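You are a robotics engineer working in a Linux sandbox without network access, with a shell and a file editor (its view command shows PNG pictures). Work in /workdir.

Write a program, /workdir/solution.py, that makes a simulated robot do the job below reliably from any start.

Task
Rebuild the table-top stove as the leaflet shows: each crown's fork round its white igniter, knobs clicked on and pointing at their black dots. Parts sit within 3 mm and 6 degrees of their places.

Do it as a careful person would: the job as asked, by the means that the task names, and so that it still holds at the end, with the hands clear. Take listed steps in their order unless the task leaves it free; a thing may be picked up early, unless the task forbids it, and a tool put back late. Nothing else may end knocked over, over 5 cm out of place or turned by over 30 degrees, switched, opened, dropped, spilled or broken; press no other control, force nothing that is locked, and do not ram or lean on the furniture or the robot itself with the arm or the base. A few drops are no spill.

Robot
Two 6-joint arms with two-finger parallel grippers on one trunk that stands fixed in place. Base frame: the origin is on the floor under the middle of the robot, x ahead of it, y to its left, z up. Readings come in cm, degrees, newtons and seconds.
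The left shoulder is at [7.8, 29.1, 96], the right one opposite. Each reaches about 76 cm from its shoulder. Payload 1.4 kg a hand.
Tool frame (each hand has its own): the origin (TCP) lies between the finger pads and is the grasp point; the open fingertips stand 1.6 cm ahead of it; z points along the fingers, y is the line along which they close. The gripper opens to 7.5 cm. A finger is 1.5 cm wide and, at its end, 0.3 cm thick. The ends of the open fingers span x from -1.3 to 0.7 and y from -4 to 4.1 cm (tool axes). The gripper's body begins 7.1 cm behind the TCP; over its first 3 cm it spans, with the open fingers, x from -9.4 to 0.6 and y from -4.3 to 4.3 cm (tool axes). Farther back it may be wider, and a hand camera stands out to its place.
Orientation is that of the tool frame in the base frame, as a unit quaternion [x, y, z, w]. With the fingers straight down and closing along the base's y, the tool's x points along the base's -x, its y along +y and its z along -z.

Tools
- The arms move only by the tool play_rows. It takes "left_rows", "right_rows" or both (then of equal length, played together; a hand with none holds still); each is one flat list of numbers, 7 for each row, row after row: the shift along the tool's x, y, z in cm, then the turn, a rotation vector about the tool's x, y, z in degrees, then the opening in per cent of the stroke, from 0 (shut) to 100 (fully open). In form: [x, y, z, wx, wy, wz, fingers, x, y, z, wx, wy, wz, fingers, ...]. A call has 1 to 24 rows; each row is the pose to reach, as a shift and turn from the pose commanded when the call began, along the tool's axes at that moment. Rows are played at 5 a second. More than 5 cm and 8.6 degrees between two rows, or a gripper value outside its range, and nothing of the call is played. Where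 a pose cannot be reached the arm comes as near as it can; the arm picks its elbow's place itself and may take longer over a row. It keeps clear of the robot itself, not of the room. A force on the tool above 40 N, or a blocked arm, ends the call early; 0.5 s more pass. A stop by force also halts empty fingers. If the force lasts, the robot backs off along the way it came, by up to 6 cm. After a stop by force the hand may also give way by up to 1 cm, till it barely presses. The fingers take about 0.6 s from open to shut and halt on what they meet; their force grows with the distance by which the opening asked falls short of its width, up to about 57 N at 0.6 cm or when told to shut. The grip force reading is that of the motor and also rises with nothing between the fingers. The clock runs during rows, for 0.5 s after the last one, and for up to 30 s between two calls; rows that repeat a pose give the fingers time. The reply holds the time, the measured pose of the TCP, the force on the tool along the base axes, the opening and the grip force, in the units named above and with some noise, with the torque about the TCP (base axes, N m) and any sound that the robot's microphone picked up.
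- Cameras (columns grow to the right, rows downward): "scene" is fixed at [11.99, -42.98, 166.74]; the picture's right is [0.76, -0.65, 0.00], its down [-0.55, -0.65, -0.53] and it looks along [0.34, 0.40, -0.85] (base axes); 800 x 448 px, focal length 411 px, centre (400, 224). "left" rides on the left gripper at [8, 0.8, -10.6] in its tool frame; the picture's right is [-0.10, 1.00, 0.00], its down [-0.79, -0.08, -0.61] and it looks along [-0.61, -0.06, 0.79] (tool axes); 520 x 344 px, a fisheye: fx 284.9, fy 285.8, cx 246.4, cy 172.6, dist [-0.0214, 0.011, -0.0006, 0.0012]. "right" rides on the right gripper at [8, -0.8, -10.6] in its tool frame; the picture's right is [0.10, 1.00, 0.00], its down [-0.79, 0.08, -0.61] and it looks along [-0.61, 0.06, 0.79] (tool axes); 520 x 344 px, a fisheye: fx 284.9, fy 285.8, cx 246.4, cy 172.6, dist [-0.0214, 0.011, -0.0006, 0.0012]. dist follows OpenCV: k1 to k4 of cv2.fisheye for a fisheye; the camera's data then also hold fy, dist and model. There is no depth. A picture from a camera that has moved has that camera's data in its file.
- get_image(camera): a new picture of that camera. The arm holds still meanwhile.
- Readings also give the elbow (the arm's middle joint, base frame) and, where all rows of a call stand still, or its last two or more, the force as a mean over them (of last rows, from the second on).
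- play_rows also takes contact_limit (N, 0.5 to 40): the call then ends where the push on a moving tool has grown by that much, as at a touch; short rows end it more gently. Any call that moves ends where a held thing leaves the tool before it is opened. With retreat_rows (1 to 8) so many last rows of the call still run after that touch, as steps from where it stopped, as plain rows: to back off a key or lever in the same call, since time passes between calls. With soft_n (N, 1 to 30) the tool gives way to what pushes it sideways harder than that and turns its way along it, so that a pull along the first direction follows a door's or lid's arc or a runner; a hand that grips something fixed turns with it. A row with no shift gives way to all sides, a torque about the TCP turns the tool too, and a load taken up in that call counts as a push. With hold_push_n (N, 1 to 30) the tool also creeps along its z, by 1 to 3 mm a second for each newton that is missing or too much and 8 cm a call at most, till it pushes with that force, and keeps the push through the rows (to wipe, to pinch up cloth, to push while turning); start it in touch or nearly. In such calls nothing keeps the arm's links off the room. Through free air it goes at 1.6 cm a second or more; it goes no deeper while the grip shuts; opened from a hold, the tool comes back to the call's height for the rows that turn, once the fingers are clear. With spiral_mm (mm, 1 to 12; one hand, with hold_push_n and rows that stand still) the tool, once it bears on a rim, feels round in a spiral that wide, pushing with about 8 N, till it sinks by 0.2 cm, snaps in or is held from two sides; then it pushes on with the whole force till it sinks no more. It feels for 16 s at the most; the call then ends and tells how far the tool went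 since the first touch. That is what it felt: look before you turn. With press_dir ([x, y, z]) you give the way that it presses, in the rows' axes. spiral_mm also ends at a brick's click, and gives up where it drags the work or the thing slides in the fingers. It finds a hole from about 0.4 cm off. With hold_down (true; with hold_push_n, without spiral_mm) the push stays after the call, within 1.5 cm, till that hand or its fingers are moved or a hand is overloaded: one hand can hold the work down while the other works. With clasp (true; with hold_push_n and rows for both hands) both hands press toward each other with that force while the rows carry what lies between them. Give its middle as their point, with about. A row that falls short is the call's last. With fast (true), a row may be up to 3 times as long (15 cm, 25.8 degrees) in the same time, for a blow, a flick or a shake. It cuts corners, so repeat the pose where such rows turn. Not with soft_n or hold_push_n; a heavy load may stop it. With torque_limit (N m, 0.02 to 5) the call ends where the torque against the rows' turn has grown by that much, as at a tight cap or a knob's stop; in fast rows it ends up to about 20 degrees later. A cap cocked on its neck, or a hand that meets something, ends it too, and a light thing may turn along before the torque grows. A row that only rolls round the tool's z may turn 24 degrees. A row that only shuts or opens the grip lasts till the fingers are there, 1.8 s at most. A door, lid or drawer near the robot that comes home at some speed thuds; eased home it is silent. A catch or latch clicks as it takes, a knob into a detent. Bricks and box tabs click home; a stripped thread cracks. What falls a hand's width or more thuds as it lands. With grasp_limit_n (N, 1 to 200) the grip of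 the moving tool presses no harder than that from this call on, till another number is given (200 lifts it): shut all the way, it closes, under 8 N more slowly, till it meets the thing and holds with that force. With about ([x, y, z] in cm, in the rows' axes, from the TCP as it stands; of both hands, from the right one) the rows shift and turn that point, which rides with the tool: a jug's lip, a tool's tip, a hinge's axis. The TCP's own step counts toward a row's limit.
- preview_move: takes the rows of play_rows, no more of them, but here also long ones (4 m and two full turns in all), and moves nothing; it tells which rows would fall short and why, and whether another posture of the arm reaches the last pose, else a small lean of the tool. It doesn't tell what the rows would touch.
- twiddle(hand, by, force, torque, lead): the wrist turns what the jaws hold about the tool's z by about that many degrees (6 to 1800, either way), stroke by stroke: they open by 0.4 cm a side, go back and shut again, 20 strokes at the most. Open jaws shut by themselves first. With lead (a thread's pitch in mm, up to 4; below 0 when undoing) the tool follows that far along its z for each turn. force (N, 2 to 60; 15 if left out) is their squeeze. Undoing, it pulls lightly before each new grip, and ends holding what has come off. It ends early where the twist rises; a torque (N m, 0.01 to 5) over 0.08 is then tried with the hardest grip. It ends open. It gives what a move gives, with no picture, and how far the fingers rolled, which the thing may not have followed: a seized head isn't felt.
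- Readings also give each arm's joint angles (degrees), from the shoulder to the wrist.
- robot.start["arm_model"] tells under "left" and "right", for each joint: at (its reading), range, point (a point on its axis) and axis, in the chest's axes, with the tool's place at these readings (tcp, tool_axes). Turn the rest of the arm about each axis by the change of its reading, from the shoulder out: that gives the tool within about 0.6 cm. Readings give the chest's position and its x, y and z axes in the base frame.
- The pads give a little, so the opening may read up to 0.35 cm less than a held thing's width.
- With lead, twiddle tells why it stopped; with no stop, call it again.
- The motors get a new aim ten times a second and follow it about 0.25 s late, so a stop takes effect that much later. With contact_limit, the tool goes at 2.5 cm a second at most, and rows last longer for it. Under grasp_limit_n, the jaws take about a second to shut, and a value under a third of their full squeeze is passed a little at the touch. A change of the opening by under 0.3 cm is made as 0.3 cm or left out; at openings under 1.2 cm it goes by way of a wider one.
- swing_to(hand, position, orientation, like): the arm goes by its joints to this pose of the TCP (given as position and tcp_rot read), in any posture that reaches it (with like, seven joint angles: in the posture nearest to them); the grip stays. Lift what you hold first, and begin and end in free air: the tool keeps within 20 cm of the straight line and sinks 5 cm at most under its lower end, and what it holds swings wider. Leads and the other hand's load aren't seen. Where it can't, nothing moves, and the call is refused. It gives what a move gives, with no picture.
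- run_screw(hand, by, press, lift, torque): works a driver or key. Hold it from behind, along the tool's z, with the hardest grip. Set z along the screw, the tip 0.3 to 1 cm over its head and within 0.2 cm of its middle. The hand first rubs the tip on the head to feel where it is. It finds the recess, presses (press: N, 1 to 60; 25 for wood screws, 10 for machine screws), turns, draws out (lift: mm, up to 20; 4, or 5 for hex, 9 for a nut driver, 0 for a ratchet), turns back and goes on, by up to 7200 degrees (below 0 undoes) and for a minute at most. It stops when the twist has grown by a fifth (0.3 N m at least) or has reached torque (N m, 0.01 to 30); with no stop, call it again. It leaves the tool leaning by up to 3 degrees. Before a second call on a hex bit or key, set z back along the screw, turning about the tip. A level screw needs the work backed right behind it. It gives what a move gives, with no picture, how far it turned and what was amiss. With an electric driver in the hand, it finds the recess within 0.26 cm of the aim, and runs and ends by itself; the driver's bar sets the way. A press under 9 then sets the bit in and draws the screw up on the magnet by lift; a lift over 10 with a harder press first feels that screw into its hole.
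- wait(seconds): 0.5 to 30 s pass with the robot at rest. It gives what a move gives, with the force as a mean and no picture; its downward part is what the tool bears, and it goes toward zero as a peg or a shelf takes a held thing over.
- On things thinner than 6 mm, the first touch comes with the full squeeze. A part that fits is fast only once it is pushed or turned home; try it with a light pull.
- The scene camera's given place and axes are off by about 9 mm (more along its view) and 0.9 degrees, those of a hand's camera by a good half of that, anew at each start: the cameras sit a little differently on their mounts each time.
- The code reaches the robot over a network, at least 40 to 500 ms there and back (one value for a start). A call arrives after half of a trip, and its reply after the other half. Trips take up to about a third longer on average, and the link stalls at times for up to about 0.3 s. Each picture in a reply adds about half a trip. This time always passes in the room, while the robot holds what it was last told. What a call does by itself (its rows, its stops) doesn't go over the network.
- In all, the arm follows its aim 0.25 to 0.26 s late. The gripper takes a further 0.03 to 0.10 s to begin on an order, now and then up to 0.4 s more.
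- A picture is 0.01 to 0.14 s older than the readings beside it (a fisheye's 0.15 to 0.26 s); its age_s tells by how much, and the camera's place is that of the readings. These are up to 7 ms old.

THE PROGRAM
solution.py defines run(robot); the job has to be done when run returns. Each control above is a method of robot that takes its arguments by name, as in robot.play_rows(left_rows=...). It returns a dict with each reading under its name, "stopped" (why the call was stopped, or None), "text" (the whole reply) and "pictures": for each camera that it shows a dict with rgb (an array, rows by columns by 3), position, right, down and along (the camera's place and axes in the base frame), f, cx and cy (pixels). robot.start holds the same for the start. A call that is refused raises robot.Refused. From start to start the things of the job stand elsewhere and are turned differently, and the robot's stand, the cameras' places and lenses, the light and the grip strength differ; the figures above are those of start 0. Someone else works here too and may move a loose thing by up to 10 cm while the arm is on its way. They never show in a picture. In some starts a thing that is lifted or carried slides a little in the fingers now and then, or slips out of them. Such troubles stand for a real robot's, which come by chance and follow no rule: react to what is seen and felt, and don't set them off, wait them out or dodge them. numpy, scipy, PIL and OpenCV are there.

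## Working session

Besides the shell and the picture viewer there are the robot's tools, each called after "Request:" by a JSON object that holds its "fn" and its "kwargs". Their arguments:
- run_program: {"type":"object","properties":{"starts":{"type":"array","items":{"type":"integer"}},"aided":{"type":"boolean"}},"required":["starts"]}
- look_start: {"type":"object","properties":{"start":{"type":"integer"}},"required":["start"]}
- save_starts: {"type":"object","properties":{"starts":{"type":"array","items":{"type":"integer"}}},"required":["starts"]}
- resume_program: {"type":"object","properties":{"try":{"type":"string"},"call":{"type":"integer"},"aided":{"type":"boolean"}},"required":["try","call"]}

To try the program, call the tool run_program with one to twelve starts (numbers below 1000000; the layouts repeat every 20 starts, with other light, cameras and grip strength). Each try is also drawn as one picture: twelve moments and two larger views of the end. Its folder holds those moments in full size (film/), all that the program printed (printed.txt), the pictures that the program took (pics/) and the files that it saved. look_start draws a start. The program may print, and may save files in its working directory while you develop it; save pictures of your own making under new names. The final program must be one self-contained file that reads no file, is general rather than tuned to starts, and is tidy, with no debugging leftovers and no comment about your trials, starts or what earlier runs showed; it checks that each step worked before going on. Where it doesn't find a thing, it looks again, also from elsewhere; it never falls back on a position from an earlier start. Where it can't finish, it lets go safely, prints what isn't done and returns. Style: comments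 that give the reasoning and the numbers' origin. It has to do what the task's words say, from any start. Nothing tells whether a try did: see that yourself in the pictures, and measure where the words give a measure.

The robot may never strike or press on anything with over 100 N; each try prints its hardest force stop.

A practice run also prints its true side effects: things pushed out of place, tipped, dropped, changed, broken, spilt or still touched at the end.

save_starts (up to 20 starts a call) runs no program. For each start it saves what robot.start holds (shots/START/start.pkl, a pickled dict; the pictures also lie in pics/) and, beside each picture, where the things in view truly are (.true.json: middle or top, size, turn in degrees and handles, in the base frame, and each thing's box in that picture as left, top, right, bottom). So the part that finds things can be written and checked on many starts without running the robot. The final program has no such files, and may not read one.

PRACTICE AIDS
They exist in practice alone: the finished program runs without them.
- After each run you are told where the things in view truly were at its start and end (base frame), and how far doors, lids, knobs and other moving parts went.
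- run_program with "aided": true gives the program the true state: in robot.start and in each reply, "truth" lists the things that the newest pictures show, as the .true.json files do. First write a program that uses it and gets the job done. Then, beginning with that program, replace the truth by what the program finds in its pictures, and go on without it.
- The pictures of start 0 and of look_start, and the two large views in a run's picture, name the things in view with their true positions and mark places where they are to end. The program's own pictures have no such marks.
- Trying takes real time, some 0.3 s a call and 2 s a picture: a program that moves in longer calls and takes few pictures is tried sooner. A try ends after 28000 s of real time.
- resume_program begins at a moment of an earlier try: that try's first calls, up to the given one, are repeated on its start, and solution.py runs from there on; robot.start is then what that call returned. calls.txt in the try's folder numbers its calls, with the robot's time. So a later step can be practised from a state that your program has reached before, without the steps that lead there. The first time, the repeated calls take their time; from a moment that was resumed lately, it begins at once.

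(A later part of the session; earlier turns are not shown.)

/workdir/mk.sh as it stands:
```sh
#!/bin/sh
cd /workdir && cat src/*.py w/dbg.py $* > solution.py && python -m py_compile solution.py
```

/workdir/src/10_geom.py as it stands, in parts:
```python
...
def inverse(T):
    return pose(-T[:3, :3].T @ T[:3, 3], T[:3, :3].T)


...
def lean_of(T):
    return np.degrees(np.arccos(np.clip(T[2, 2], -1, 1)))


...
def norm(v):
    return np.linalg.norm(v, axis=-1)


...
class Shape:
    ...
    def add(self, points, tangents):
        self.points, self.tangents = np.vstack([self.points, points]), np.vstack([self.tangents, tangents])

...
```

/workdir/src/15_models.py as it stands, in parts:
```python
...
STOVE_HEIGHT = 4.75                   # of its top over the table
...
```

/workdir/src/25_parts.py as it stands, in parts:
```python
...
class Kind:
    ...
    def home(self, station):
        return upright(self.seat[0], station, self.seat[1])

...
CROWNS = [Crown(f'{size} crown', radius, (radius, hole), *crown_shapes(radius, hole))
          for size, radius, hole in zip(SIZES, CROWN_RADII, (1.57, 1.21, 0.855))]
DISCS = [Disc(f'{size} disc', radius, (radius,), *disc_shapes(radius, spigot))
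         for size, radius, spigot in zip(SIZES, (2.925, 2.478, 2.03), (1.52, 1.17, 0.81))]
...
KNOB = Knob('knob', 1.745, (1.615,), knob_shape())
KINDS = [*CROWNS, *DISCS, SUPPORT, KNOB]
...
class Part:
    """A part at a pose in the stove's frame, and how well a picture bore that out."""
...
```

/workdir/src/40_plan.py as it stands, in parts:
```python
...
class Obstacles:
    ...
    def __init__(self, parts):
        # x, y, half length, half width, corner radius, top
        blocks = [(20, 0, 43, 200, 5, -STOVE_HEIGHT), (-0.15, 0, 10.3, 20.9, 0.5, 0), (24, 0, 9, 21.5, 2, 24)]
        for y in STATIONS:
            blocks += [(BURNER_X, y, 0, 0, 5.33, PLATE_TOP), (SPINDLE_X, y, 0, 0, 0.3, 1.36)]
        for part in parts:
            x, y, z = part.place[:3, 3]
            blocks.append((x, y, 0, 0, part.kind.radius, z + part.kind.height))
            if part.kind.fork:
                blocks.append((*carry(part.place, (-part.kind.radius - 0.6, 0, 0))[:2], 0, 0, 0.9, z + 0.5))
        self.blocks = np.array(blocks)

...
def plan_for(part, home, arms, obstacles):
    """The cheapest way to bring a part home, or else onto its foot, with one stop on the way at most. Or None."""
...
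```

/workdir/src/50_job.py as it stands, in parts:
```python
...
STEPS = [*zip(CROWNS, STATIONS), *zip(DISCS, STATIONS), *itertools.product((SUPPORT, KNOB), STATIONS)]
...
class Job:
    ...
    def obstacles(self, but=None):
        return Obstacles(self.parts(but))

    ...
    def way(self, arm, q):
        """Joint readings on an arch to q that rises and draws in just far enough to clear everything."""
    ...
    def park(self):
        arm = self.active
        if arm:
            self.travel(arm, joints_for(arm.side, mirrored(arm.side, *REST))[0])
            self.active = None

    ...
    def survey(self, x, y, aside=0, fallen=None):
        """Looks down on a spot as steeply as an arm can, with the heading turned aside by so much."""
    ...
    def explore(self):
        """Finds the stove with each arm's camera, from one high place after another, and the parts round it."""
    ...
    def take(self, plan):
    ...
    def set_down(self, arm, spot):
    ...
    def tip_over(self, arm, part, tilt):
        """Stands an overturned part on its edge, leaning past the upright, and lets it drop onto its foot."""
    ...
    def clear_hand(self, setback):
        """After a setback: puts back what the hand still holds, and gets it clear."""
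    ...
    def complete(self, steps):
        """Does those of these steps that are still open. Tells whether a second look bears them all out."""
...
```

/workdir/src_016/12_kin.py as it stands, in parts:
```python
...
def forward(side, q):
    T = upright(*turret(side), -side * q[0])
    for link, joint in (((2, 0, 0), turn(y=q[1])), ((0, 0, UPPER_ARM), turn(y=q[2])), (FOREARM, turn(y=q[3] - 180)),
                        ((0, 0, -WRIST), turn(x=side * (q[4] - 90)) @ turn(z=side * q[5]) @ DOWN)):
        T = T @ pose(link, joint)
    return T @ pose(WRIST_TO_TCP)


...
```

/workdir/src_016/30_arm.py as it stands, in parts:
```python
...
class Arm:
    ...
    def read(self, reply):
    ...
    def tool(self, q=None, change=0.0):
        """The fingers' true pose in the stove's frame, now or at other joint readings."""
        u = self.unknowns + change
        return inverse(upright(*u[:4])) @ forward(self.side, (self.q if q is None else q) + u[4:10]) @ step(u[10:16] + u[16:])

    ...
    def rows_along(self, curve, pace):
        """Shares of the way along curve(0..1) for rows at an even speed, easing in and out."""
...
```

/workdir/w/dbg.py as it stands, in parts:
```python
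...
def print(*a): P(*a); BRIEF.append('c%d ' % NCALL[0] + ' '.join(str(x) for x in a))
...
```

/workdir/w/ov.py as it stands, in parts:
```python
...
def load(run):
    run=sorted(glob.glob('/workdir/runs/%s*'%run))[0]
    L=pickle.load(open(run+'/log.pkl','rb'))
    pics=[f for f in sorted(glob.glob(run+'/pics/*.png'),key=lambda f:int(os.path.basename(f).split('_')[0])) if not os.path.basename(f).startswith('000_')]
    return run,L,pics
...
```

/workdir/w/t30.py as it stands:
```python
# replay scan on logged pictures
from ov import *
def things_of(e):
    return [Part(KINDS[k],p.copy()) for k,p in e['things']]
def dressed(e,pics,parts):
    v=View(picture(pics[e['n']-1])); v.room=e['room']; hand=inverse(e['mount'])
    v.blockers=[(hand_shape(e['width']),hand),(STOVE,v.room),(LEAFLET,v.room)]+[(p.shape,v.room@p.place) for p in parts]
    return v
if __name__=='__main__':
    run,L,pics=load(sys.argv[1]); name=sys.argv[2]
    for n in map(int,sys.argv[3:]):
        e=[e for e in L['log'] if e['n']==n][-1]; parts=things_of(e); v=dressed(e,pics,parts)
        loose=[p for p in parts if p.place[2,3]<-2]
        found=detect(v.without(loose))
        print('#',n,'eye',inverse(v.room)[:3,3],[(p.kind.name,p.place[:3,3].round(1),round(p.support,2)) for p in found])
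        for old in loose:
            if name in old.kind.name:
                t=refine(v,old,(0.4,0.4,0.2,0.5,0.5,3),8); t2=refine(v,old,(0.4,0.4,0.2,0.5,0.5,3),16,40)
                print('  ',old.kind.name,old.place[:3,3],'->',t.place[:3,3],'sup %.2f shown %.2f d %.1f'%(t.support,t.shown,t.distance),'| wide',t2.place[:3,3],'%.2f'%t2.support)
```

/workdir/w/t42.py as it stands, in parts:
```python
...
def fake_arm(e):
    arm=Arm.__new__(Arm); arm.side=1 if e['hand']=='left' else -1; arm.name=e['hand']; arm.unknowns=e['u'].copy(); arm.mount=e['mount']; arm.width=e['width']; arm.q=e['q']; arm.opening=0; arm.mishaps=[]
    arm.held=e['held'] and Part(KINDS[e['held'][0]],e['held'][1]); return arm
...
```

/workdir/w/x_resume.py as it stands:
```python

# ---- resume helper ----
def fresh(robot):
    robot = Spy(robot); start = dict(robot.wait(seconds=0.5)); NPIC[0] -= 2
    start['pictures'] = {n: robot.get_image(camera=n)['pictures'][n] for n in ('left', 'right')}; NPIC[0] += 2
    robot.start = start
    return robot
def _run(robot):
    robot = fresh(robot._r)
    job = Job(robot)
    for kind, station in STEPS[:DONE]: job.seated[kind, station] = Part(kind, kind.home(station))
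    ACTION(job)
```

```bash
cd /workdir && cut -c1-170 runs/017_start8/log.txt | grep -v "^ *#.*fix 0" | head -80; ls runs/017_start8/pics | head -40
```

```text
explore c3 
  loose 4 k(-19,22) k(-20,-15) sd(-6,-36) omd(-12,-38)
  survey c6 [-19  -6]
    loose 4 k(-19,22) k(-20,-15) sd(-6,-36) omd(-12,-38)
  survey c9 [-21 -31]
    loose 6 k(-19,22) k(-20,-15) sd(-6,-36) omd(-12,-39) ps(6,-32) k(-19,-26)
  survey c12 [ -8 -35]
    loose 6 k(-19,22) k(-20,-15) sd(-6,-36) omd(-12,-39) ps(6,-32) k(-19,-26)
  survey c15 [  8 -33]
    loose 6 k(-19,22) k(-20,-15) sd(-6,-36) omd(-12,-39) ps(6,-32) k(-19,-26)
  loose 7 k(-19,22) k(-20,-15) sd(-6,-36) omd(-12,-39) ps(6,-32) k(-19,-26) ps(-15,35)
  survey c22 [-19   6]
    loose 8 k(-19,22) k(-20,-15) sd(-6,-36) omd(-12,-39) ps(6,-32) k(-19,-26) ps(-15,35) ps(3,33)
  survey c25 [-21  31]
    loose 8 k(-19,22) k(-20,-15) sd(-6,-36) omd(-12,-39) ps(6,-32) k(-19,-26) ps(-15,35) ps(3,33)
  survey c28 [-8 35]
    loose 8 k(-19,22) k(-20,-15) sd(-6,-36) omd(-12,-39) ps(6,-32) k(-19,-26) ps(-15,35) ps(3,33)
  survey c31 [ 8 33]
    loose 8 k(-19,22) k(-20,-15) sd(-6,-36) omd(-12,-39) ps(6,-32) k(-19,-26) ps(-15,35) ps(3,33)
TAKE overturned medium disc right [-12.08 -38.52  -4.75] tilt 48 head -29 cost 13.7 final c34
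  #13 c38 fix NO 0.64/80 d0.48
  loose 8 k(-19,22) k(-20,-15) sd(-6,-36) omd(-12,-39) ps(6,-32) k(-19,-26) ps(-15,35) ps(3,33)
  close [-12.21 -38.28  -4.93] -0.0 miss [ 0.09  0.13 -4.59]
  #14 c41 fix NO 0.62/57 d0.62
  close [-12.22 -38.31  -4.98] 0.0 miss [ 0.24 -0.01 -0.15]
  #15 c46 fix NO 0.73/52 d0.45
  close [-12.25 -38.33  -4.96] 0.0 miss [-0.12  0.05  0.03]
tip_over c48 
  loose 7 k(-19,22) k(-20,-15) sd(-6,-36) ps(6,-32) k(-19,-26) ps(-15,35) ps(3,33)
survey c55 [-12. -28.   0.]
  loose 8 k(-19,22) k(-20,-15) sd(-6,-36) ps(6,-32) k(-19,-26) ps(-15,35) ps(3,33) md(-12,-31)
TAKE medium disc right [-12.22 -30.76  -4.75] tilt 35 head 0 cost 3.2 final c58
  loose 8 k(-19,22) k(-20,-15) sd(-6,-36) ps(6,-32) k(-19,-26) ps(-15,35) ps(3,33) md(-12,-31)
  close [-12.18 -30.79  -4.76] 0.0 miss [ 0.26 -0.32 -4.56]
  close [-12.19 -30.82  -4.65] 0.0 miss [ 0.22  0.03 -0.12]
  close [-12.2  -30.75  -4.67] 0.0 miss [-0.07  0.01  0.09]
seat c69 
  push_in c76 
    press 1 [  3.02 -14.21   1.65] [2.4, 0.6, -1.7]
  let_go c80 
    press 1 [  2.99 -13.96   1.61] [1.4, -0.3, 0.1]
  SITS medium disc 0.78 [ 0.04 -0.06  0.46  0.  ]
review c85 
  survey c85 [  0. -14.]
    loose 7 k(-19,22) k(-20,-15) sd(-6,-36) ps(6,-32) k(-19,-26) ps(-15,35) ps(3,33)
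  SITS medium disc 0.74 [ 0.03 -0.04  0.82  0.  ]
  survey c88 [0. 0.]
    loose 7 k(-19,22) k(-20,-15) sd(-6,-36) ps(6,-32) k(-19,-26) ps(-15,35) ps(3,33)
  SITS small crown 0.79 [ 0.03  0.03  0.44 -0.43]
  survey c91 [ 0. 14.]
    loose 7 k(-19,22) k(-20,-15) sd(-6,-36) ps(6,-32) k(-19,-26) ps(-15,35) ps(3,33)
  SITS large disc 0.71 [ 0.05 -0.02  0.18  0.  ]
312_left.json
312_left.png
313_right.json
313_right.png
316_right.json
316_right.png
319_right.json
319_right.png
322_right.json
322_right.png
325_right.json
325_right.png
329_right.json
329_right.png
333_left.json
333_left.png
336_left.json
336_left.png
339_left.json
339_left.png
343_left.json
343_left.png
346_left.json
346_left.png
350_right.json
350_right.png
353_right.json
353_right.png
359_right.json
359_right.png
365_right.json
365_right.png
372_right.json
372_right.png
375_right.json
375_right.png
378_right.json
378_right.png
381_right.json
381_right.png
```

View /workdir/runs/017_start8/film.png

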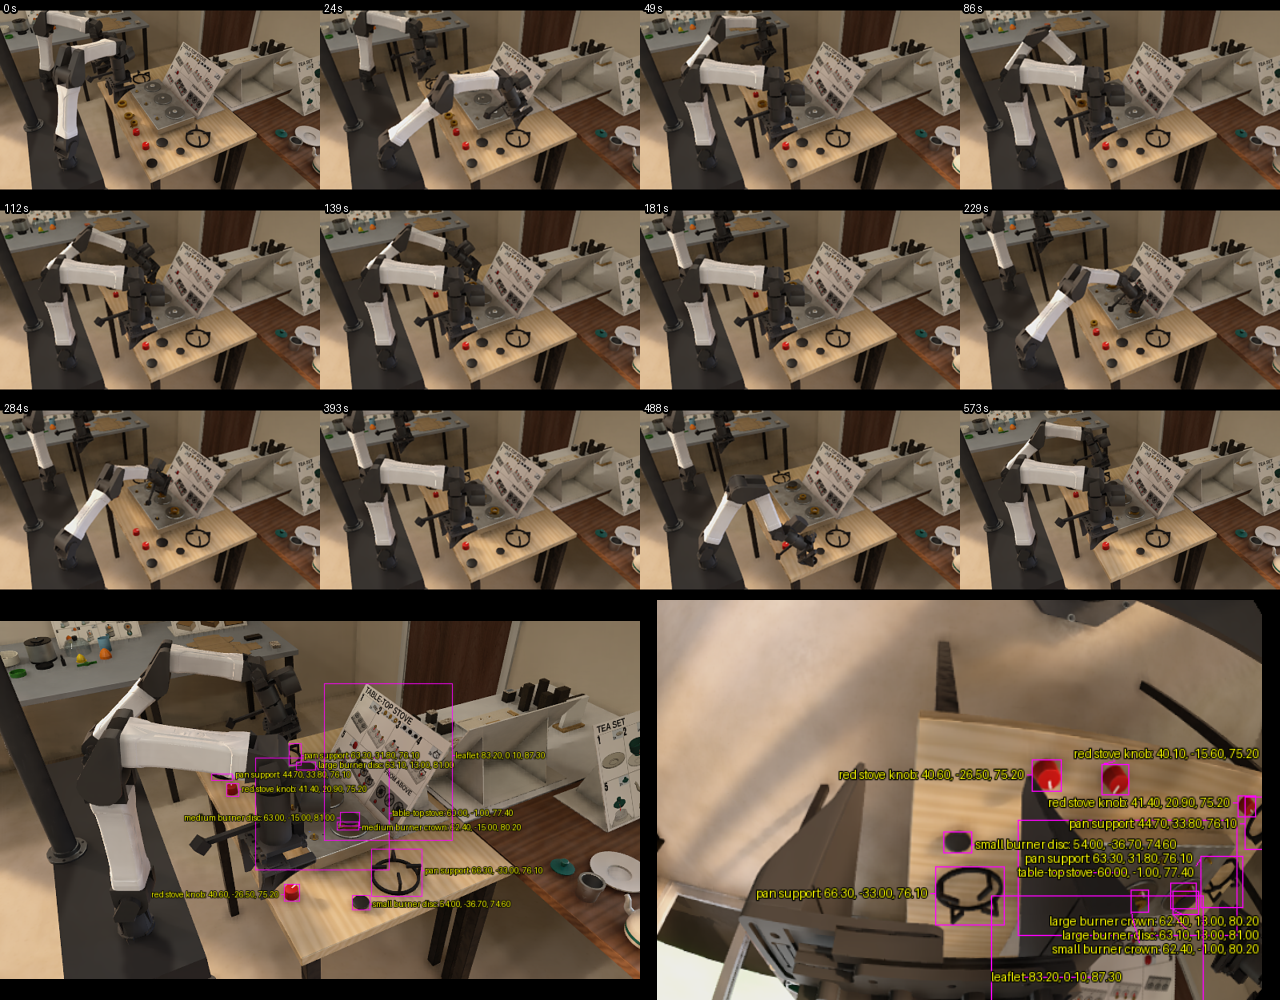

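```bash
cd /workdir && grep -n "^TAKE knob" runs/016_start13/log.txt | head -2 && cat > w/x2.py <<'EOF'
DONE = 9
def ACTION(job):
    job.explore()
    any(job.complete(STEPS[:9]) for _ in range(4))
EOF
./mk.sh w/x_resume.py w/x2.py
```

```text
240:TAKE knob left [-17.05  20.25  -4.81] tilt 10 head 3 cost 0.3 final c427
263:TAKE knob right [ -8.65 -29.14  -4.8 ] tilt 14 head 38 cost 1.7 final c456
```

Request:
{"fn": "resume_program", "kwargs": {"try": "016_start13", "call": 427, "aided": true}}

```text
start 13: the program ran to its end; ended at 933 s after 83 calls; force stops 0; side effects: none; picture: runs/018_start13/film.png
truly, at the start (base frame, cm): table-top stove middle [56.1, 9.5, 77.4], turned -89.0 degrees; large burner crown middle [37.6, 17.5, 74.8], turned 95.0 degrees; large burner disc middle [59.6, -21.2, 74.6], turned -91.0 degrees; pan support middle [65.8, 44.5, 76.1], turned 178.0 degrees; small burner crown middle [36.7, 1.0, 74.8], turned -30.0 degrees; small burner disc middle [41.2, -26.8, 74.6], turned 142.0 degrees; pan support middle [77.7, -27.8, 76.1], turned 152.0 degrees; medium burner crown middle [38.9, 9.1, 74.8], turned -147.0 degrees; medium burner disc middle [36.0, -19.7, 74.6], turned -95.0 degrees; pan support middle [43.1, 42.4, 76.1], turned -118.0 degrees; red stove knob middle [38.6, 29.3, 75.2], turned -83.0 degrees; red stove knob middle [36.7, -6.1, 75.2], turned -110.0 degrees; red stove knob middle [48.0, -19.9, 75.2], turned -63.0 degrees
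truly, at the end (base frame, cm): table-top stove middle [56.1, 9.5, 77.4], turned -89.0 degrees; large burner crown middle [58.2, 23.5, 80.2], turned -89.0 degrees; large burner disc middle [58.9, 23.5, 81.0], turned -60.0 degrees; pan support middle [59.4, -4.5, 80.9], turned -179.0 degrees; small burner crown middle [58.4, 9.6, 80.2], turned -89.0 degrees; small burner disc middle [59.1, 9.6, 81.0], turned 157.0 degrees; pan support middle [59.0, 9.5, 80.9], turned -178.0 degrees; medium burner crown middle [58.8, -4.5, 80.2], turned -89.0 degrees; medium burner disc middle [59.4, -4.4, 81.0], turned -95.0 degrees; pan support middle [58.8, 23.6, 80.9], turned -179.0 degrees; red stove knob middle [38.6, 29.3, 75.2], turned -83.0 degrees; red stove knob middle [36.7, -6.1, 75.2], turned -110.0 degrees; red stove knob middle [48.0, -19.9, 75.2], turned -63.0 degrees; leaflet middle [80.3, 24.2, 87.3], turned -100.0 degrees
c44 pan support sits askew.
calls 83 pics 25 robot time 932.1 real 209
```

```bash
cd /workdir && ls shots | head -50 | tr '\n' ' '; ls shots/13 shots/13/pics; python - <<'EOF'
import json,glob,pickle,os,numpy as np
for s in range(20):
    seen={}
    for f in glob.glob(f'/workdir/shots/{s}/pics/*.true.json'):
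        d=json.load(open(f))
        for t in (d if isinstance(d,list) else d.get('things',d.get('truth',[]))):
            if 'leaf' in t['name'] or 'stove' ==t['name'][-5:]: seen[t['name']]=t
    for r in glob.glob(f'/workdir/runs/01*_start{s}/log.pkl'):
        try: L=pickle.load(open(r,'rb'))
        except Exception: continue
        for e in L['log']:
            for t in e.get('truth') or []:
                if 'leaf' in t['name']: seen.setdefault('L',set()).add((tuple(t['centre']),t['yaw'],tuple(t['size'])))
    print(s,{k:(v if k=='L' else (v.get('centre'),v.get('yaw'))) for k,v in seen.items()})
EOF
```

```text
0 1 10 11 12 13 14 15 16 17 18 19 2 20 21 22 23 24 25 26 27 28 29 3 30 31 32 33 34 35 36 37 38 39 4 5 6 7 8 9 shots/13:
pics
start.pkl

shots/13/pics:
000_left.json
000_left.png
000_left.true.json
000_right.json
000_right.png
000_right.true.json
000_scene.json
000_scene.png
000_scene.true.json
0 {'table-top stove': ([60.2, 2.3, 77.4], -90.0)}
1 {'table-top stove': ([59.4, -7.3, 77.4], -89.0), 'L': {((84.1, -7.7, 87.3), -90.0, (42.0, 19.3, 26.5))}}
2 {'table-top stove': ([56.6, 5.3, 77.4], -91.0)}
3 {'table-top stove': ([60.4, -1.8, 77.4], -89.0), 'L': {((84.4, -1.0, 87.3), -90.0, (42.0, 19.3, 26.5))}}
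4 {'table-top stove': ([55.8, 0.1, 77.4], -90.0), 'L': {((78.8, 1.2, 87.3), -88.0, (42.0, 19.3, 26.5)), ((80.3, -2.8, 87.3), -89.0, (42.0, 19.3, 26.5))}}
5 {'table-top stove': ([60.8, -8.6, 77.4], -90.0), 'L': {((83.5, -6.2, 87.3), -91.0, (42.0, 19.3, 26.5))}}
6 {'table-top stove': ([56.3, -0.7, 77.4], -91.0), 'L': {((79.4, -1.0, 87.3), -90.0, (42.0, 19.3, 26.5))}}
7 {'table-top stove': ([65.3, -3.5, 77.4], -89.0)}
8 {'table-top stove': ([60.0, -1.0, 77.4], -90.0), 'L': {((83.2, 0.1, 87.3), -90.0, (42.0, 19.3, 26.5))}}
9 {'table-top stove': ([66.1, -12.0, 77.4], -91.0), 'L': {((89.4, -12.4, 87.3), -90.0, (42.0, 19.3, 26.5))}}
10 {'table-top stove': ([61.2, -11.4, 77.4], -93.0), 'L': {((84.4, -11.0, 87.3), -90.0, (42.0, 19.3, 26.5))}}
11 {'table-top stove': ([56.4, -6.1, 77.4], -91.0)}
12 {'table-top stove': ([65.0, 4.0, 77.4], -90.0), 'L': {((89.4, 4.0, 87.3), -90.0, (42.0, 19.3, 26.5))}}
13 {'table-top stove': ([56.1, 9.5, 77.4], -89.0), 'L': {((80.3, 24.2, 87.3), -100.0, (42.0, 19.3, 26.5)), ((79.4, 9.0, 87.3), -90.0, (42.0, 19.3, 26.5))}}
14 {'table-top stove': ([59.4, 4.9, 77.4], -91.0), 'L': {((82.9, 3.9, 87.3), -90.0, (42.0, 19.3, 26.5))}}
15 {'table-top stove': ([60.0, -6.0, 77.4], -90.0), 'L': {((83.2, -8.2, 87.3), -88.0, (42.0, 19.3, 26.5)), ((84.3, -20.5, 87.3), -80.0, (42.0, 19.3, 26.5))}}
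16 {'table-top stove': ([56.5, -8.5, 77.4], -91.0), 'L': {((79.4, -6.0, 87.3), -90.0, (42.0, 19.3, 26.5))}}
17 {'table-top stove': ([55.4, 8.1, 77.4], -87.0), 'L': {((79.1, 22.8, 87.3), -98.0, (42.0, 19.3, 26.5)), ((79.4, 9.0, 87.3), -90.0, (42.0, 19.3, 26.5))}}
18 {'table-top stove': ([59.9, -12.2, 77.4], -92.0), 'L': {((84.4, -11.0, 87.3), -90.0, (42.0, 19.3, 26.5))}}
19 {'table-top stove': ([60.0, 2.8, 77.4], -92.0), 'L': {((84.4, 4.0, 87.3), -90.0, (42.0, 19.3, 26.5))}}
```

View /workdir/runs/018_start13/film.png

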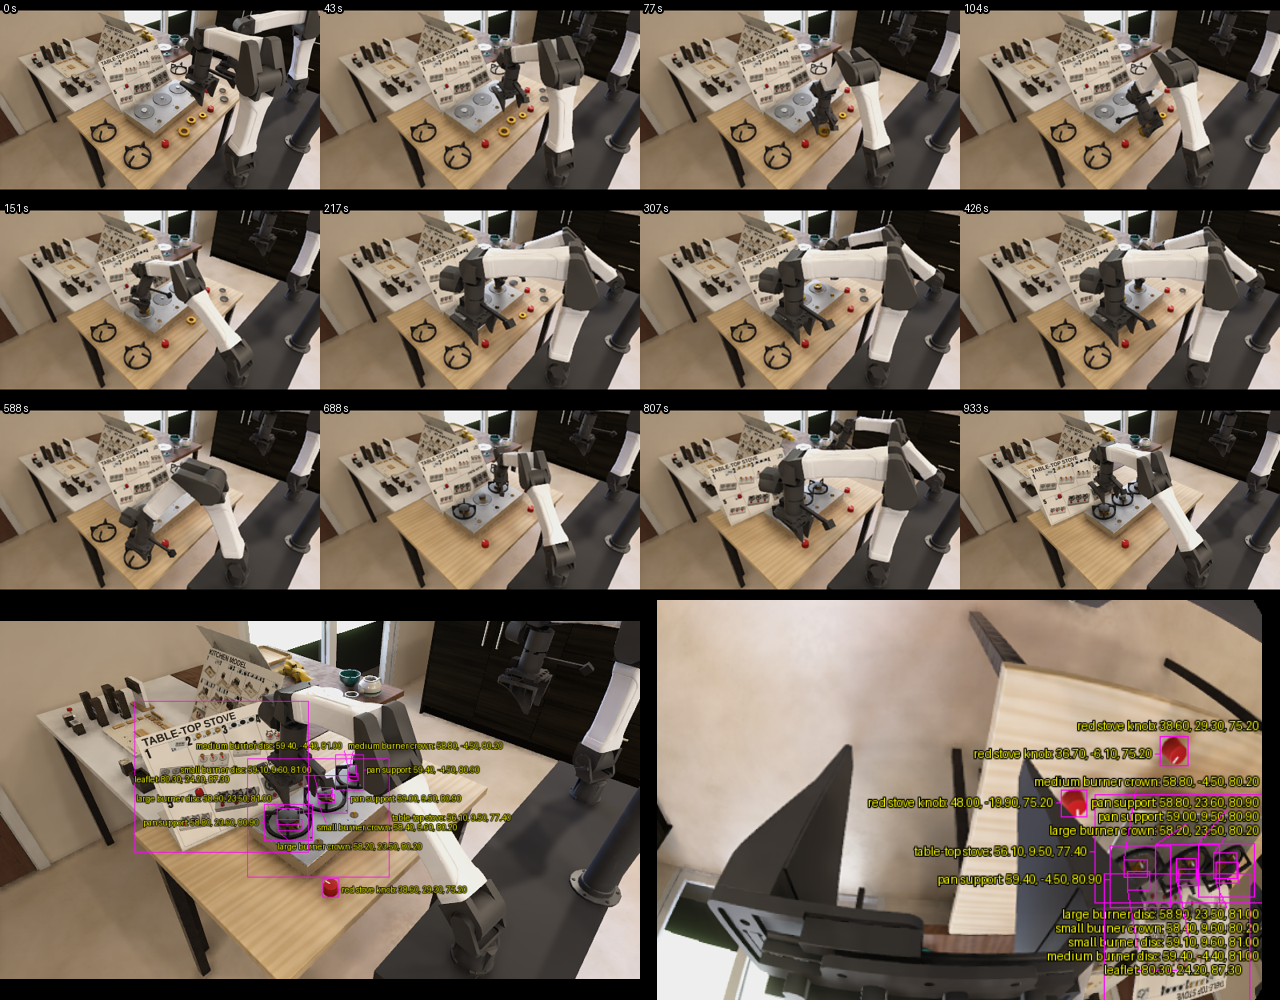

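```bash
cd /workdir/w && cat > t50.py <<'EOF'
# the leaflet's true place over time
import glob,pickle,sys,os,numpy as np
for pat in sys.argv[1:]:
  for r in sorted(glob.glob(f'/workdir/runs/{pat}*/log.pkl')):
    L=pickle.load(open(r,'rb')); seq=[]; st=None
    for e in [dict(n=0,ctx=[],truth=L.get('truth'),held=None)]+L['log']:
        for t in e.get('truth') or []:
            if t['name']=='table-top stove': st=t
            if 'leaf' in t['name']:
                k=(tuple(t['centre'][:2]),t['yaw'])
                if not seq or seq[-1][0]!=k: seq.append([k,e['n'],e['n'],e['ctx'][:1]])
                else: seq[-1][2]=e['n']
    print(r.split('/')[-2],st and (st['centre'][:2],st['yaw']),' -> '.join('%s %.0f #%d-%d'%(k[0],k[1],a,b) for k,a,b,c in seq))
EOF
python t50.py 013 015 016
```

```text
013_start1 ([59.4, -7.3], -89.0) (84.1, -7.7) -90 #5-121
013_start10 ([61.2, -11.4], -93.0) (84.4, -11.0) -90 #2-155
013_start12 ([65.0, 4.0], -90.0) (89.4, 4.0) -90 #5-181
013_start13 ([56.1, 9.5], -89.0) (79.4, 9.0) -90 #2-89
013_start14 ([59.4, 4.9], -91.0) (82.9, 3.9) -90 #2-116
013_start15 ([60.0, -6.0], -90.0) (83.2, -8.2) -88 #2-189
013_start3 ([60.4, -1.8], -89.0) (84.4, -1.0) -90 #2-185
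013_start4 ([55.8, 0.1], -90.0) (78.8, 1.2) -88 #2-134
013_start5 ([60.8, -8.6], -90.0) (83.5, -6.2) -91 #2-143
013_start6 ([56.3, -0.7], -91.0) (79.4, -1.0) -90 #2-213
013_start8 ([60.0, -1.0], -90.0) (83.2, 0.1) -90 #2-167
013_start9 ([66.1, -12.0], -91.0) (89.4, -12.4) -90 #2-179
015_start9 ([66.1, -12.0], -91.0) (89.4, -12.4) -90 #2-133
016_start1 ([59.4, -7.3], -89.0) (84.1, -7.7) -90 #5-109
016_start12 ([65.0, 4.0], -90.0) (89.4, 4.0) -90 #5-127
016_start13 ([56.1, 9.5], -89.0) (79.4, 9.0) -90 #2-92 -> (80.3, 24.2) -100 #93-117
016_start14 ([59.4, 4.9], -91.0) (82.9, 3.9) -90 #2-111
016_start15 ([60.0, -6.0], -90.0) (83.2, -8.2) -88 #2-93 -> (84.3, -20.5) -80 #94-119
016_start16 ([56.5, -8.5], -91.0) (79.4, -6.0) -90 #2-121
016_start17 ([55.4, 8.1], -87.0) (79.4, 9.0) -90 #2-91 -> (79.1, 22.8) -98 #92-116
016_start18 ([59.9, -12.2], -92.0) (84.4, -11.0) -90 #2-141
016_start19 ([60.0, 2.8], -92.0) (84.4, 4.0) -90 #5-117
016_start4 ([55.8, 0.1], -90.0) (78.8, 1.2) -88 #2-87 -> (80.3, -2.8) -89 #88-114
016_start6 ([56.3, -0.7], -91.0) (79.4, -1.0) -90 #2-108
016_start8 ([60.0, -1.0], -90.0) (83.2, 0.1) -90 #2-127
```

```bash
cd /workdir && python - <<'EOF'
p='src/40_plan.py'; s=open(p).read()
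s=s.replace('''        # x, y, half length, half width, corner radius, top
        blocks = [(20, 0, 43, 200, 5, -STOVE_HEIGHT), (-0.15, 0, 10.3, 20.9, 0.5, 0), (24, 0, 9, 21.5, 2, 24)]
''','''        # x, y, half length, half width, corner radius, top: the table, the stove and the leaflet.
        # The leaflet stands up to 2.5 cm to one side of the stove's middle, and slides at a light touch.
        blocks = [(20, 0, 43, 200, 5, -STOVE_HEIGHT), (-0.15, 0, 10.3, 20.9, 0.5, 0), (24, 0, 10, 22, 2, 24)]
''')
open(p,'w').write(s)
EOF
cat > w/x3.py <<'EOF'

def _run(robot):
    job = Job(robot); job.explore()
    done = []
    for kind, angle in ((CROWNS[0], 125), (CROWNS[2], 125), (DISCS[2], 112), (KNOB, 90), (KNOB, 125)):
        for _ in range(3):
            try:
                kind.tipping = angle
                fake = copy.copy(kind); fake.proper = None
                cands = [p for p in job.loose if p.kind is kind and p not in done]
                plans = [(plan_for(Part(fake, p.place), None if 0 else kind.home(0), job.arms, job.obstacles(p)), p) for p in cands]
                plans = [x for x in plans if x[0]]
                if not plans: print('no plan', kind.name); break
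                plan, p = min(plans, key=lambda x: x[0].cost); plan.part = p
                job.take(plan)
                if not plan.final: job.set_down(plan.arm, plan.target); continue
                job.tip_over(plan.arm, p, plan.tilt); xy = job.last_seen[kind]
                job.survey(*xy); job.survey(*xy, 35)
                print('MESSED', kind.name, xy, [(t['name'][:14], t['centre'], t['tilt']) for t in LAST['truth'] if t['tilt'] > 5 and 'leaf' not in t['name']][-1:])
                break
            except Setback as s: job.clear_hand(s)
        del kind.tipping
    job.park()
EOF
./mk.sh w/x3.py
```

```text
(no output)
```

Request:
{"fn": "run_program", "kwargs": {"starts": [2,7], "aided": true}}

```text
start 2: the program ran to its end; ended at 300 s after 174 calls; force stops 1, the hardest at 41 N; side effects: none; picture: runs/019_start2/film.png
truly, at the start (base frame, cm): table-top stove middle [56.6, 5.3, 77.4], turned -91.0 degrees; large burner crown middle [40.2, 17.3, 74.8], turned 0.0 degrees; large burner disc middle [52.7, -32.9, 74.6], turned -106.0 degrees; pan support middle [60.6, 37.3, 76.1], turned 130.0 degrees; small burner crown middle [35.9, 0.5, 74.8], turned -89.0 degrees; small burner disc middle [46.6, -23.0, 74.6], turned -58.0 degrees; pan support middle [67.1, -28.1, 76.1], turned -117.0 degrees; medium burner crown middle [40.0, 8.0, 74.8], turned 82.0 degrees; medium burner disc middle [43.7, -33.1, 74.6], turned 161.0 degrees; pan support middle [40.9, 39.0, 76.1], turned -129.0 degrees; red stove knob middle [33.3, 26.7, 75.2], turned -79.0 degrees; red stove knob middle [39.4, -9.8, 75.2], turned 62.0 degrees; red stove knob middle [39.6, -22.8, 75.2], turned -18.0 degrees
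truly, at the end (base frame, cm): table-top stove middle [56.6, 5.3, 77.4], turned -91.0 degrees; large burner crown middle [38.0, 19.9, 74.8], turned 93.0 degrees; large burner disc middle [52.7, -32.9, 74.6], turned -106.0 degrees; pan support middle [60.6, 37.3, 76.1], turned 130.0 degrees; small burner disc middle [37.3, -0.8, 74.6], turned 43.0 degrees; pan support middle [67.1, -28.1, 76.1], turned -117.0 degrees; medium burner crown middle [40.0, 8.0, 74.8], turned 82.0 degrees; medium burner disc middle [46.2, -31.5, 74.6], turned 158.0 degrees; pan support middle [39.1, 38.4, 76.1], turned -121.0 degrees; red stove knob middle [45.3, 31.0, 75.2], turned 55.0 degrees; red stove knob middle [39.4, -9.8, 75.2], turned 62.0 degrees; red stove knob middle [41.8, -17.5, 75.2], turned 176.0 degrees
c57 MESSED large crown [-15.11  17.49] [('large burner c', [ | c74 Setback: a move was refused: row 1 steps farther than a  | c75 Setback: a move was refused: row 1 steps farther than a  | c75 Setback: a move was refused: row 6 steps farther than a  | c76 Setback: a move was refused: row 6 steps farther than a  | c76 no plan small crown | c77 STOP row 3 (right hand): force on tool passed its limit  | c84 small disc does not lie as it was seen before. | c113 MESSED small disc [-15.51  -8.59] [('small burner d', [ | c142 MESSED knob [-11.48  27.96] [('small burner d', [37.3,  | c169 MESSED knob [-16.01 -26.55] [('small burner d', [37.3, 
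calls 170 pics 38 robot time 300.2 real 328

start 7: the program ran to its end; ended at 278 s after 176 calls; force stops 2, the hardest at 40 N; side effects: th crown small on the floor; picture: runs/019_start7/film.png
truly, at the start (base frame, cm): table-top stove middle [65.3, -3.5, 77.4], turned -89.0 degrees; large burner crown middle [46.8, 9.8, 74.8], turned 124.0 degrees; large burner disc middle [56.7, -31.5, 74.6], turned -124.0 degrees; pan support middle [67.1, 30.6, 76.1], turned -68.0 degrees; small burner crown middle [46.6, -8.7, 74.8], turned -175.0 degrees; small burner disc middle [45.5, -30.3, 74.6], turned -9.0 degrees; pan support middle [75.8, -33.8, 76.1], turned -5.0 degrees; medium burner crown middle [47.5, 0.2, 74.8], turned 95.0 degrees; medium burner disc middle [51.7, -41.8, 74.6], turned -132.0 degrees; pan support middle [49.1, 32.5, 76.1], turned 76.0 degrees; red stove knob middle [48.0, 19.1, 75.2], turned -69.0 degrees; red stove knob middle [44.7, -15.2, 75.2], turned -104.0 degrees; red stove knob middle [49.9, -21.6, 75.2], turned -99.0 degrees
truly, at the end (base frame, cm): table-top stove middle [65.3, -3.5, 77.4], turned -89.0 degrees; large burner crown middle [46.0, 9.9, 74.8], turned -133.0 degrees; large burner disc middle [56.7, -31.5, 74.6], turned -124.0 degrees; pan support middle [67.1, 30.6, 76.1], turned -68.0 degrees; small burner crown middle [147.9, 25.5, 0.8], turned -172.0 degrees; small burner disc middle [45.5, -30.3, 74.6], turned -9.0 degrees; pan support middle [75.8, -33.8, 76.1], turned -5.0 degrees; medium burner crown middle [47.5, 0.2, 74.8], turned 95.0 degrees; medium burner disc middle [51.7, -41.8, 74.6], turned -132.0 degrees; pan support middle [49.1, 32.5, 76.1], turned 76.0 degrees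; red stove knob middle [48.0, 19.1, 75.2], turned -69.0 degrees; red stove knob middle [44.7, -15.2, 75.2], turned -104.0 degrees; red stove knob middle [49.9, -21.6, 75.2], turned -99.0 degrees
c67 large crown is not where it was. | c69 no plan large crown | c86 Setback: something holds the left arm back. | c89 STOP row 14 (left hand): force on tool passed its limit  | c114 Setback: something holds the left arm back. | c118 STOP row 8 (left hand): arm was blocked (forearm on som | c121 STOP row 11 (left hand): force on tool passed its limit | c122 SOUND heard: thud | c123 no plan small crown | c126 Setback: a move was refused: row 1 steps farther than a | c129 Setback: something holds the left arm back. | c133 Setback: something holds the left arm back. | c137 Setback: something holds the left arm back. | c139 Setback: a move was refused: row 6 steps farther than a | c142 Setback: 
calls 172 pics 24 robot time 277.7 real 292
```

```bash
cd /workdir && grep -v "^ *#.*fix\|loose\|survey" runs/019_start2/log.txt | cut -c1-260 | head -60; echo ======; grep -v "^ *#.*fix\|loose\|survey" runs/019_start7/log.txt | cut -c1-260 | head -50
```

```text
explore c0 
TAKE large crown left [-16.49  12.4   -4.76] tilt 48 head 56 cost 36.9 final c31
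  close [-16.24  12.48  -4.82] 90.0 miss [ 0.66 -0.07 -4.08]
  close [-16.25  12.47  -4.79] 90.9 miss [-0.17  0.01 -0.24]
  close [-16.31  12.45  -4.8 ] 90.8 miss [-0.17  0.01 -0.07]
tip_over c43 
MESSED large crown [-15.11  17.49] [('large burner c', [38.0, 19.9, 74.8], 180)]
TAKE small crown right [-20.07  -5.14  -4.73] tilt 58 head 27 cost 32.0 final c57
  close [-20.    -4.94  -4.78] 0.7 miss [ 0.23  0.55 -4.08]
  close [-19.96  -5.05  -4.78] 0.3 miss [-0.11 -0.24 -0.37]
  close [-19.98  -5.02  -4.76] 0.2 miss [-0.06 -0.04  0.06]
tip_over c72 
clear_hand c74 
  Setback: a move was refused: row 1 steps farther than a row can; nothing moved.
  Setback: a move was refused: row 1 steps farther than a row can; nothing moved.
  Setback: a move was refused: row 6 steps farther than a row can; nothing moved.
  Setback: a move was refused: row 6 steps farther than a row can; nothing moved.
no plan small crown
TAKE small disc left [-15.55  33.72  -4.51] tilt 52 head 15 cost 13.8 final c76
  STOP row 3 (right hand): force on tool passed its limit at 41 N (readings are from after stop); commanded pose is now measured one
clear_hand c77 
  Setback: the right arm was stopped: stopped in row 3 (right hand): the force on the tool passed its limit at 41 N (the readings are from after the stop); the commanded pose is now the measured one.
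TAKE small disc left [-15.55  33.72  -4.51] tilt 52 head 15 cost 13.8 final c79
clear_hand c84 
  Setback: the small disc does not lie as it was seen before.
TAKE small disc right [ -9.7  -28.41  -4.74] tilt 48 head 15 cost 23.0 final c86
  close [ -9.6  -28.27  -4.8 ] 0.0 miss [ 0.18  0.04 -4.48]
  close [ -9.64 -28.46  -4.83] 0.0 miss [-0.33 -0.19 -0.34]
  close [ -9.73 -28.51  -4.79] 0.0 miss [-0.1  -0.1   0.06]
tip_over c100 
MESSED small disc [-15.51  -8.59] [('small burner d', [37.3, -0.8, 74.6], 180)]
TAKE knob left [-23.52  21.09  -4.74] tilt 48 head -50 cost 4.8 final c113
  close [-23.42  21.12  -4.67] 20.9 miss [ 0.21 -0.26 -4.07]
  close [-23.39  21.07  -4.65] 21.4 miss [ 0.2   0.07 -0.36]
  close [-23.39  21.09  -4.69] 21.8 miss [-0.13 -0.04 -0.02]
tip_over c126 
MESSED knob [-11.48  27.96] [('small burner d', [37.3, -0.8, 74.6], 180)]
TAKE knob right [-16.64 -28.31  -4.77] tilt 54 head 12 cost 26.1 final c142
  close [-16.61 -28.26  -4.8 ] 69.7 miss [ 0.24  0.08 -4.55]
  close [-16.84 -28.36  -4.76] 69.7 miss [-0.5  -0.25 -0.34]
  close [-16.79 -28.37  -4.79] 69.4 miss [-0.    0.07  0.03]
tip_over c156 
MESSED knob [-16.01 -26.55] [('small burner d', [37.3, -0.8, 74.6], 180)]
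======
explore c0 
TAKE large crown left [-18.63  13.5   -4.75] tilt 5 head -116 cost 39.6 [-18.63  13.5 ] c31
  close [-18.66  13.48  -4.75] -147.7 miss [ 0.34 -0.21 -4.41]
  close [-18.66  13.5   -4.78] -147.0 miss [ 0.11  0.   -0.15]
set_down c40 
  lower c44 
    press 3 [-18.63  13.51  -4.75] [0.1, -0.5, 3.9]
    let_go c47 
      press 1 [-18.63  13.48  -4.7 ] [-0.5, -0.3, 0.4]
TAKE large crown left [-18.63  13.51  -4.75] tilt 63 head -30 cost 33.3 final c50
  close [-18.55  13.42  -4.84] -44.9 miss [ 0.23 -0.06 -4.79]
  close [-18.43  13.51  -4.68] -44.1 miss [-0.12  0.2  -0.11]
  close [-18.66  13.52  -4.33] -44.2 miss [-0.17 -0.08  0.45]
  close [-18.84  13.64  -4.58] -47.8 miss [-0.04  0.14 -0.31]
clear_hand c67 
  Setback: the large crown is not where it was.
no plan large crown
TAKE small crown left [-18.78  -5.26  -4.72] tilt 52 head -40 cost 36.4 final c69
  close [-18.68  -5.35  -4.73] -86.6 miss [-0.13  0.17 -4.67]
  close [-18.58  -5.24  -4.74] -86.2 miss [ 0.25 -0.09 -0.06]
  close [-18.56  -5.25  -4.74] -85.6 miss [ 0.07 -0.11  0.16]
tip_over c83 
clear_hand c86 
  Setback: something holds the left arm back.
  STOP row 14 (left hand): force on tool passed its limit at 40 N (readings are from after stop); commanded pose is now measured one
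  Setback: the left arm was stopped: stopped in row 14 (left hand): the force on the tool passed its limit at 40 N (the readings are from after the stop); the commanded pose is now the measured one.
  lower c92 
    press 3 [-18.55  -5.4   -4.85] [-0.7, 0.8, 4.2]
    let_go c95 
      press 1 [-18.53  -5.42  -4.77] [-0.3, 0.7, 0.5]
TAKE small crown left [-18.55  -5.4   -4.74] tilt 52 head -40 cost 37.2 final c98
  close [-18.5   -5.32  -4.7 ] -86.7 miss [ 0.1   0.01 -4.29]
  close [-18.38  -5.23  -4.77] -86.3 miss [ 0.2  -0.01 -0.19]
  close [-18.34  -5.31  -4.83] -86.9 miss [-0.    0.   -0.07]
tip_over c111 
clear_hand c114 
  Setback: something holds the left arm back.
  STOP row 8 (left hand): arm was blocked (forearm on something outside); commanded pose is now measured one
  Setback: the left arm was stopped: stopped in row 8 (left hand): the arm was blocked (forearm on something outside); the commanded pose is now the measured one.
  STOP row 11 (left hand): force on tool passed its limit at 40 N (readings are from after stop); commanded pose is now measured one
  Setback: the left arm was stopped: stopped in row 11 (left hand): the force on the tool passed its limit at 40 N (the readings are from after the stop); the commanded pose is now the measured one.
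  SOUND heard: thud
no plan small crown
TAKE small disc right [-20.24 -26.73  -4.74] tilt 56 head 0 cost 17.8 final c123
clear_hand c126 
  Setback: a move was refused: row 1 steps farther than a row can; nothing moved.
  Setback: something holds the left arm back.
TAKE small disc right [-20.24 -26.73  -4.74] tilt 56 head 0 cost 17.8 final c131
clear_hand c133 
  Setback: something holds the left arm back.
```

```bash
cd /workdir/w && cat t34.py; python t34.py 019_start2 68 80; python t34.py 019_start7 80 92
```

```text
from ov import *
run,L,pics=load(sys.argv[1]); a,b=int(sys.argv[2]),int(sys.argv[3])
for c in L['calls']:
    if a<=c['call']<=b: print(c['call'],c['hand'][0],'/'.join(c['ctx']),c['rows'],'q',c['q'].round(1),'aim-q',(c['aim']-c['q']).round(1),'tool',c['tool'][:3,3].round(1),'F',c['force'],c['width'])
68 r take 1 q [ 50.8  37.8 139.6 -53.9 106.4   9.9] aim-q [ 0.4  0.2 -0.  -0.3  0.7  0.2] tool [-20.7  -5.6  -2.9] F [0.8, 0.4, -1.2] 5.4
71 r take 2 q [ 51.   37.8 139.6 -53.9 106.8  10.1] aim-q [ 0.2  0.1 -0.  -0.3  0.3 -0. ] tool [-20.8  -5.5  -2.9] F [0.9, 0.9, -0.7] 3.68
72 r take 5 q [ 51.   26.5 140.  -43.  106.7   9.9] aim-q [ 0.1 -0.7  0.1 -0.8  0.4  0.2] tool [-20.7  -5.4   1.7] F [0.4, 0.6, -0.5] 3.68
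74 r tip_over 43 q [ 31.9  19.4 109.4  13.9 105.8 -69.2] aim-q [ 31.1  34.3 -17.8  30.1  51.2 -12. ] tool [ -6.9 -18.9  13. ] F [0.1, -0.7, -1.3] 3.68
75 r clear_hand 4 q [ -7.8  40.  126.7 -51.8  49.1 -18.5] aim-q [ 39.8 -23.1 -20.7  69.6  57.3 -50.8] tool [ -1.7 -32.2   1.9] F [0.4, 0.0, -0.9] 3.68
76 r clear_hand 2 q [ -7.9  40.  126.7 -52.5  48.7 -18.5] aim-q [ 39.9 -23.  -20.7  70.3  57.7 -50.8] tool [ -1.6 -32.2   2.1] F [0.5, 0.2, -0.1] 4.68
78 r clear_hand 2 q [ -7.5  44.4 123.5 -61.2  49.3  -9.3] aim-q [ 0.1  0.  -0.1 -0.   0.  -0.1] tool [  0.5 -31.7   2.8] F [0.2, -0.8, 0.3] 5.68
79 r clear_hand 4 q [ -7.6  40.2 124.4 -56.7  49.4  -9.3] aim-q [ 0.2 -0.4  0.  -0.8  0.1  0.1] tool [  0.2 -31.8   4.4] F [-0.3, 0.2, -0.4] 5.68
82 l take 2 q [ 45.6  50.3 100.8 -25.3  93.9   1.3] aim-q [-0.1 -0.   0.2 -0.2 -0.2 -0.2] tool [-19.3  -4.6  -2.9] F [-0.1, -0.4, 0.8] 3.61
83 l take 5 q [ 45.4  43.5 100.2 -18.3  93.9   1.2] aim-q [ 0.1 -0.9 -0.1 -0.6  0.   0. ] tool [-19.   -4.7   1.9] F [1.0, -1.2, -0.9] 3.61
85 l tip_over 42 q [ 65.1  29.  136.6  30.4 139.2 -24.7] aim-q [-15.8  26.3 -47.3  21.2  23.1 -48.8] tool [-38.3  24.4   3.5] F [0.0, 0.0, -0.4] 3.61
86 l tip_over 1 q [ 65.1  29.  136.6  30.4 139.2 -24.7] aim-q [ 0.  -0.1  0.2 -0.  -0.  -0. ] tool [-38.3  24.4   3.5] F [-0.3, 0.6, -0.4] 3.61
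87 l clear_hand 4 q [ 65.1  24.5 135.4  36.6 140.  -24.8] aim-q [ 0.  -0.6  0.7 -0.7 -0.1 -0.1] tool [-38.1  24.2   6. ] F [-0.2, -1.1, -2.0] 3.61
90 l clear_hand 4 q [ 56.4  57.7  98.8   5.9 116.  -29.4] aim-q [ 0.1 -0.4 -0.1  0.1  0.1 -0.1] tool [-28.    5.1 -10.4] F [0.0, -0.2, -0.6] 3.61
92 l clear_hand 21 q [ 45.7  43.4 101.  -18.7  93.7   1.2] aim-q [-0.3  0.3 -0.9 -0.2 -0.3  0.3] tool [-19.5  -4.7   1.6] F [-0.8, 0.5, -0.6] 3.61
```

```bash
cd /workdir/w && cat > t51.py <<'EOF'
from t42 import *
for r,c0,c1 in (('019_start2',72,74),('019_start7',83,85)):
    run,L,pics=load(r); e=[e for e in L['log'] if e['call']<=c0][-1]; arm=fake_arm(e)
    a=[c for c in L['calls'] if c['call']==c0][0]; b=[c for c in L['calls'] if c['call']==c1][0]
    k,p=e['found'][0]; arm.held=Part(KINDS[k],inverse(e['tool'])@p); arm.q=a['q']; arm.width=a['width']
    job=Job.__new__(Job); job.loose=[t for t in things_of(e) if norm(t.place[:2,3]-p[:2,3])>2]; job.seated={}
    c=job.way(arm,b['aim']); print(r,'stove',arm.unknowns[:4],'actual',b['q'])
    for s in arm.rows_along(c,0.75)[::3]: print('%.2f'%s,c(s).round(0),forward(arm.side,c(s))[:3,3].round(0),'tilt %.0f'%(180-lean_of(arm.tool(c(s)))))
EOF
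python t51.py; sed -n 72,78p ../runs/019_start2/calls.txt
```

```text
019_start2 stove [56.35  4.94 78.36 -1.08] actual [ 31.87  19.41 109.38  13.88 105.8  -69.2 ]
0.00 [ 51.  26. 141. -44. 107.  10.] [36.  0. 81.] tilt 58
0.03 [ 52.  21. 151. -48. 108.  10.] [33. -3. 81.] tilt 58
0.10 [ 55.  13. 167. -54. 111.  10.] [28. -8. 80.] tilt 57
0.22 [ 63.   9. 175. -48. 120.   7.] [ 23. -13.  78.] tilt 53
0.31 [ 69.  10. 171. -35. 127.   4.] [ 22. -15.  77.] tilt 49
0.39 [ 73.  14. 165. -21. 132.  -0.] [ 22. -16.  77.] tilt 47
0.46 [ 75.  18. 159.  -8. 135.  -5.] [ 22. -17.  78.] tilt 47
0.52 [ 77.  22. 153.   5. 137. -10.] [ 22. -17.  78.] tilt 49
0.59 [ 79.  27. 147.  16. 139. -16.] [ 22. -17.  80.] tilt 51
0.66 [ 80.  31. 141.  27. 141. -23.] [ 23. -17.  81.] tilt 55
0.74 [ 79.  35. 136.  36. 144. -32.] [ 24. -16.  82.] tilt 59
0.83 [ 76.  39. 128.  43. 149. -45.] [ 26. -14.  84.] tilt 64
0.93 [ 69.  45. 113.  45. 154. -64.] [32. -9. 85.] tilt 67
0.98 [ 64.  51.  98.  44. 157. -77.] [37. -4. 85.] tilt 68
1.00 [ 63.  54.  92.  44. 157. -81.] [39. -2. 85.] tilt 68
019_start7 stove [64.42 -3.84 78.79  1.18] actual [ 65.1   29.02 136.63  30.4  139.18 -24.69]
0.00 [ 45.  43. 102. -19.  94.   1.] [46. -9. 82.] tilt 52
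0.03 [ 46.  35. 114. -23.  94.   1.] [43. -6. 82.] tilt 52
0.10 [ 46.  24. 133. -29.  96.  -0.] [38. -1. 82.] tilt 51
0.20 [ 48.  16. 147. -29. 103.  -5.] [33.  5. 81.] tilt 46
0.30 [ 52.  15. 150. -22. 112. -10.] [31. 10. 79.] tilt 41
0.39 [ 55.  17. 149. -12. 121. -15.] [29. 13. 78.] tilt 39
0.46 [ 59.  19. 146.  -0. 128. -18.] [28. 15. 79.] tilt 40
0.53 [ 62.  23. 142.  12. 133. -21.] [27. 17. 80.] tilt 44
0.60 [ 64.  27. 138.  25. 138. -23.] [26. 19. 81.] tilt 50
0.68 [ 66.  31. 134.  37. 141. -26.] [26. 20. 83.] tilt 56
0.76 [ 66.  36. 130.  48. 146. -31.] [27. 20. 85.] tilt 63
0.87 [ 61.  41. 121.  56. 153. -43.] [31. 18. 87.] tilt 70
0.95 [ 54.  47. 106.  56. 160. -59.] [38. 15. 87.] tilt 74
0.99 [ 50.  54.  93.  52. 162. -71.] [43. 12. 87.] tilt 74
72 115.7 s play_rows
73 117.6 s play_rows
74 122.4 s play_rows
75 125.7 s play_rows
76 127.0 s play_rows
77 130.0 s play_rows
78 131.0 s play_rows
```

```bash
cd /workdir && cat > solution.py <<'EOF'
def run(robot):
    print(robot.start['text'][:1500]); print(robot.start['stopped'], [k for k in robot.start])
EOF
```

```text
(no output)
```

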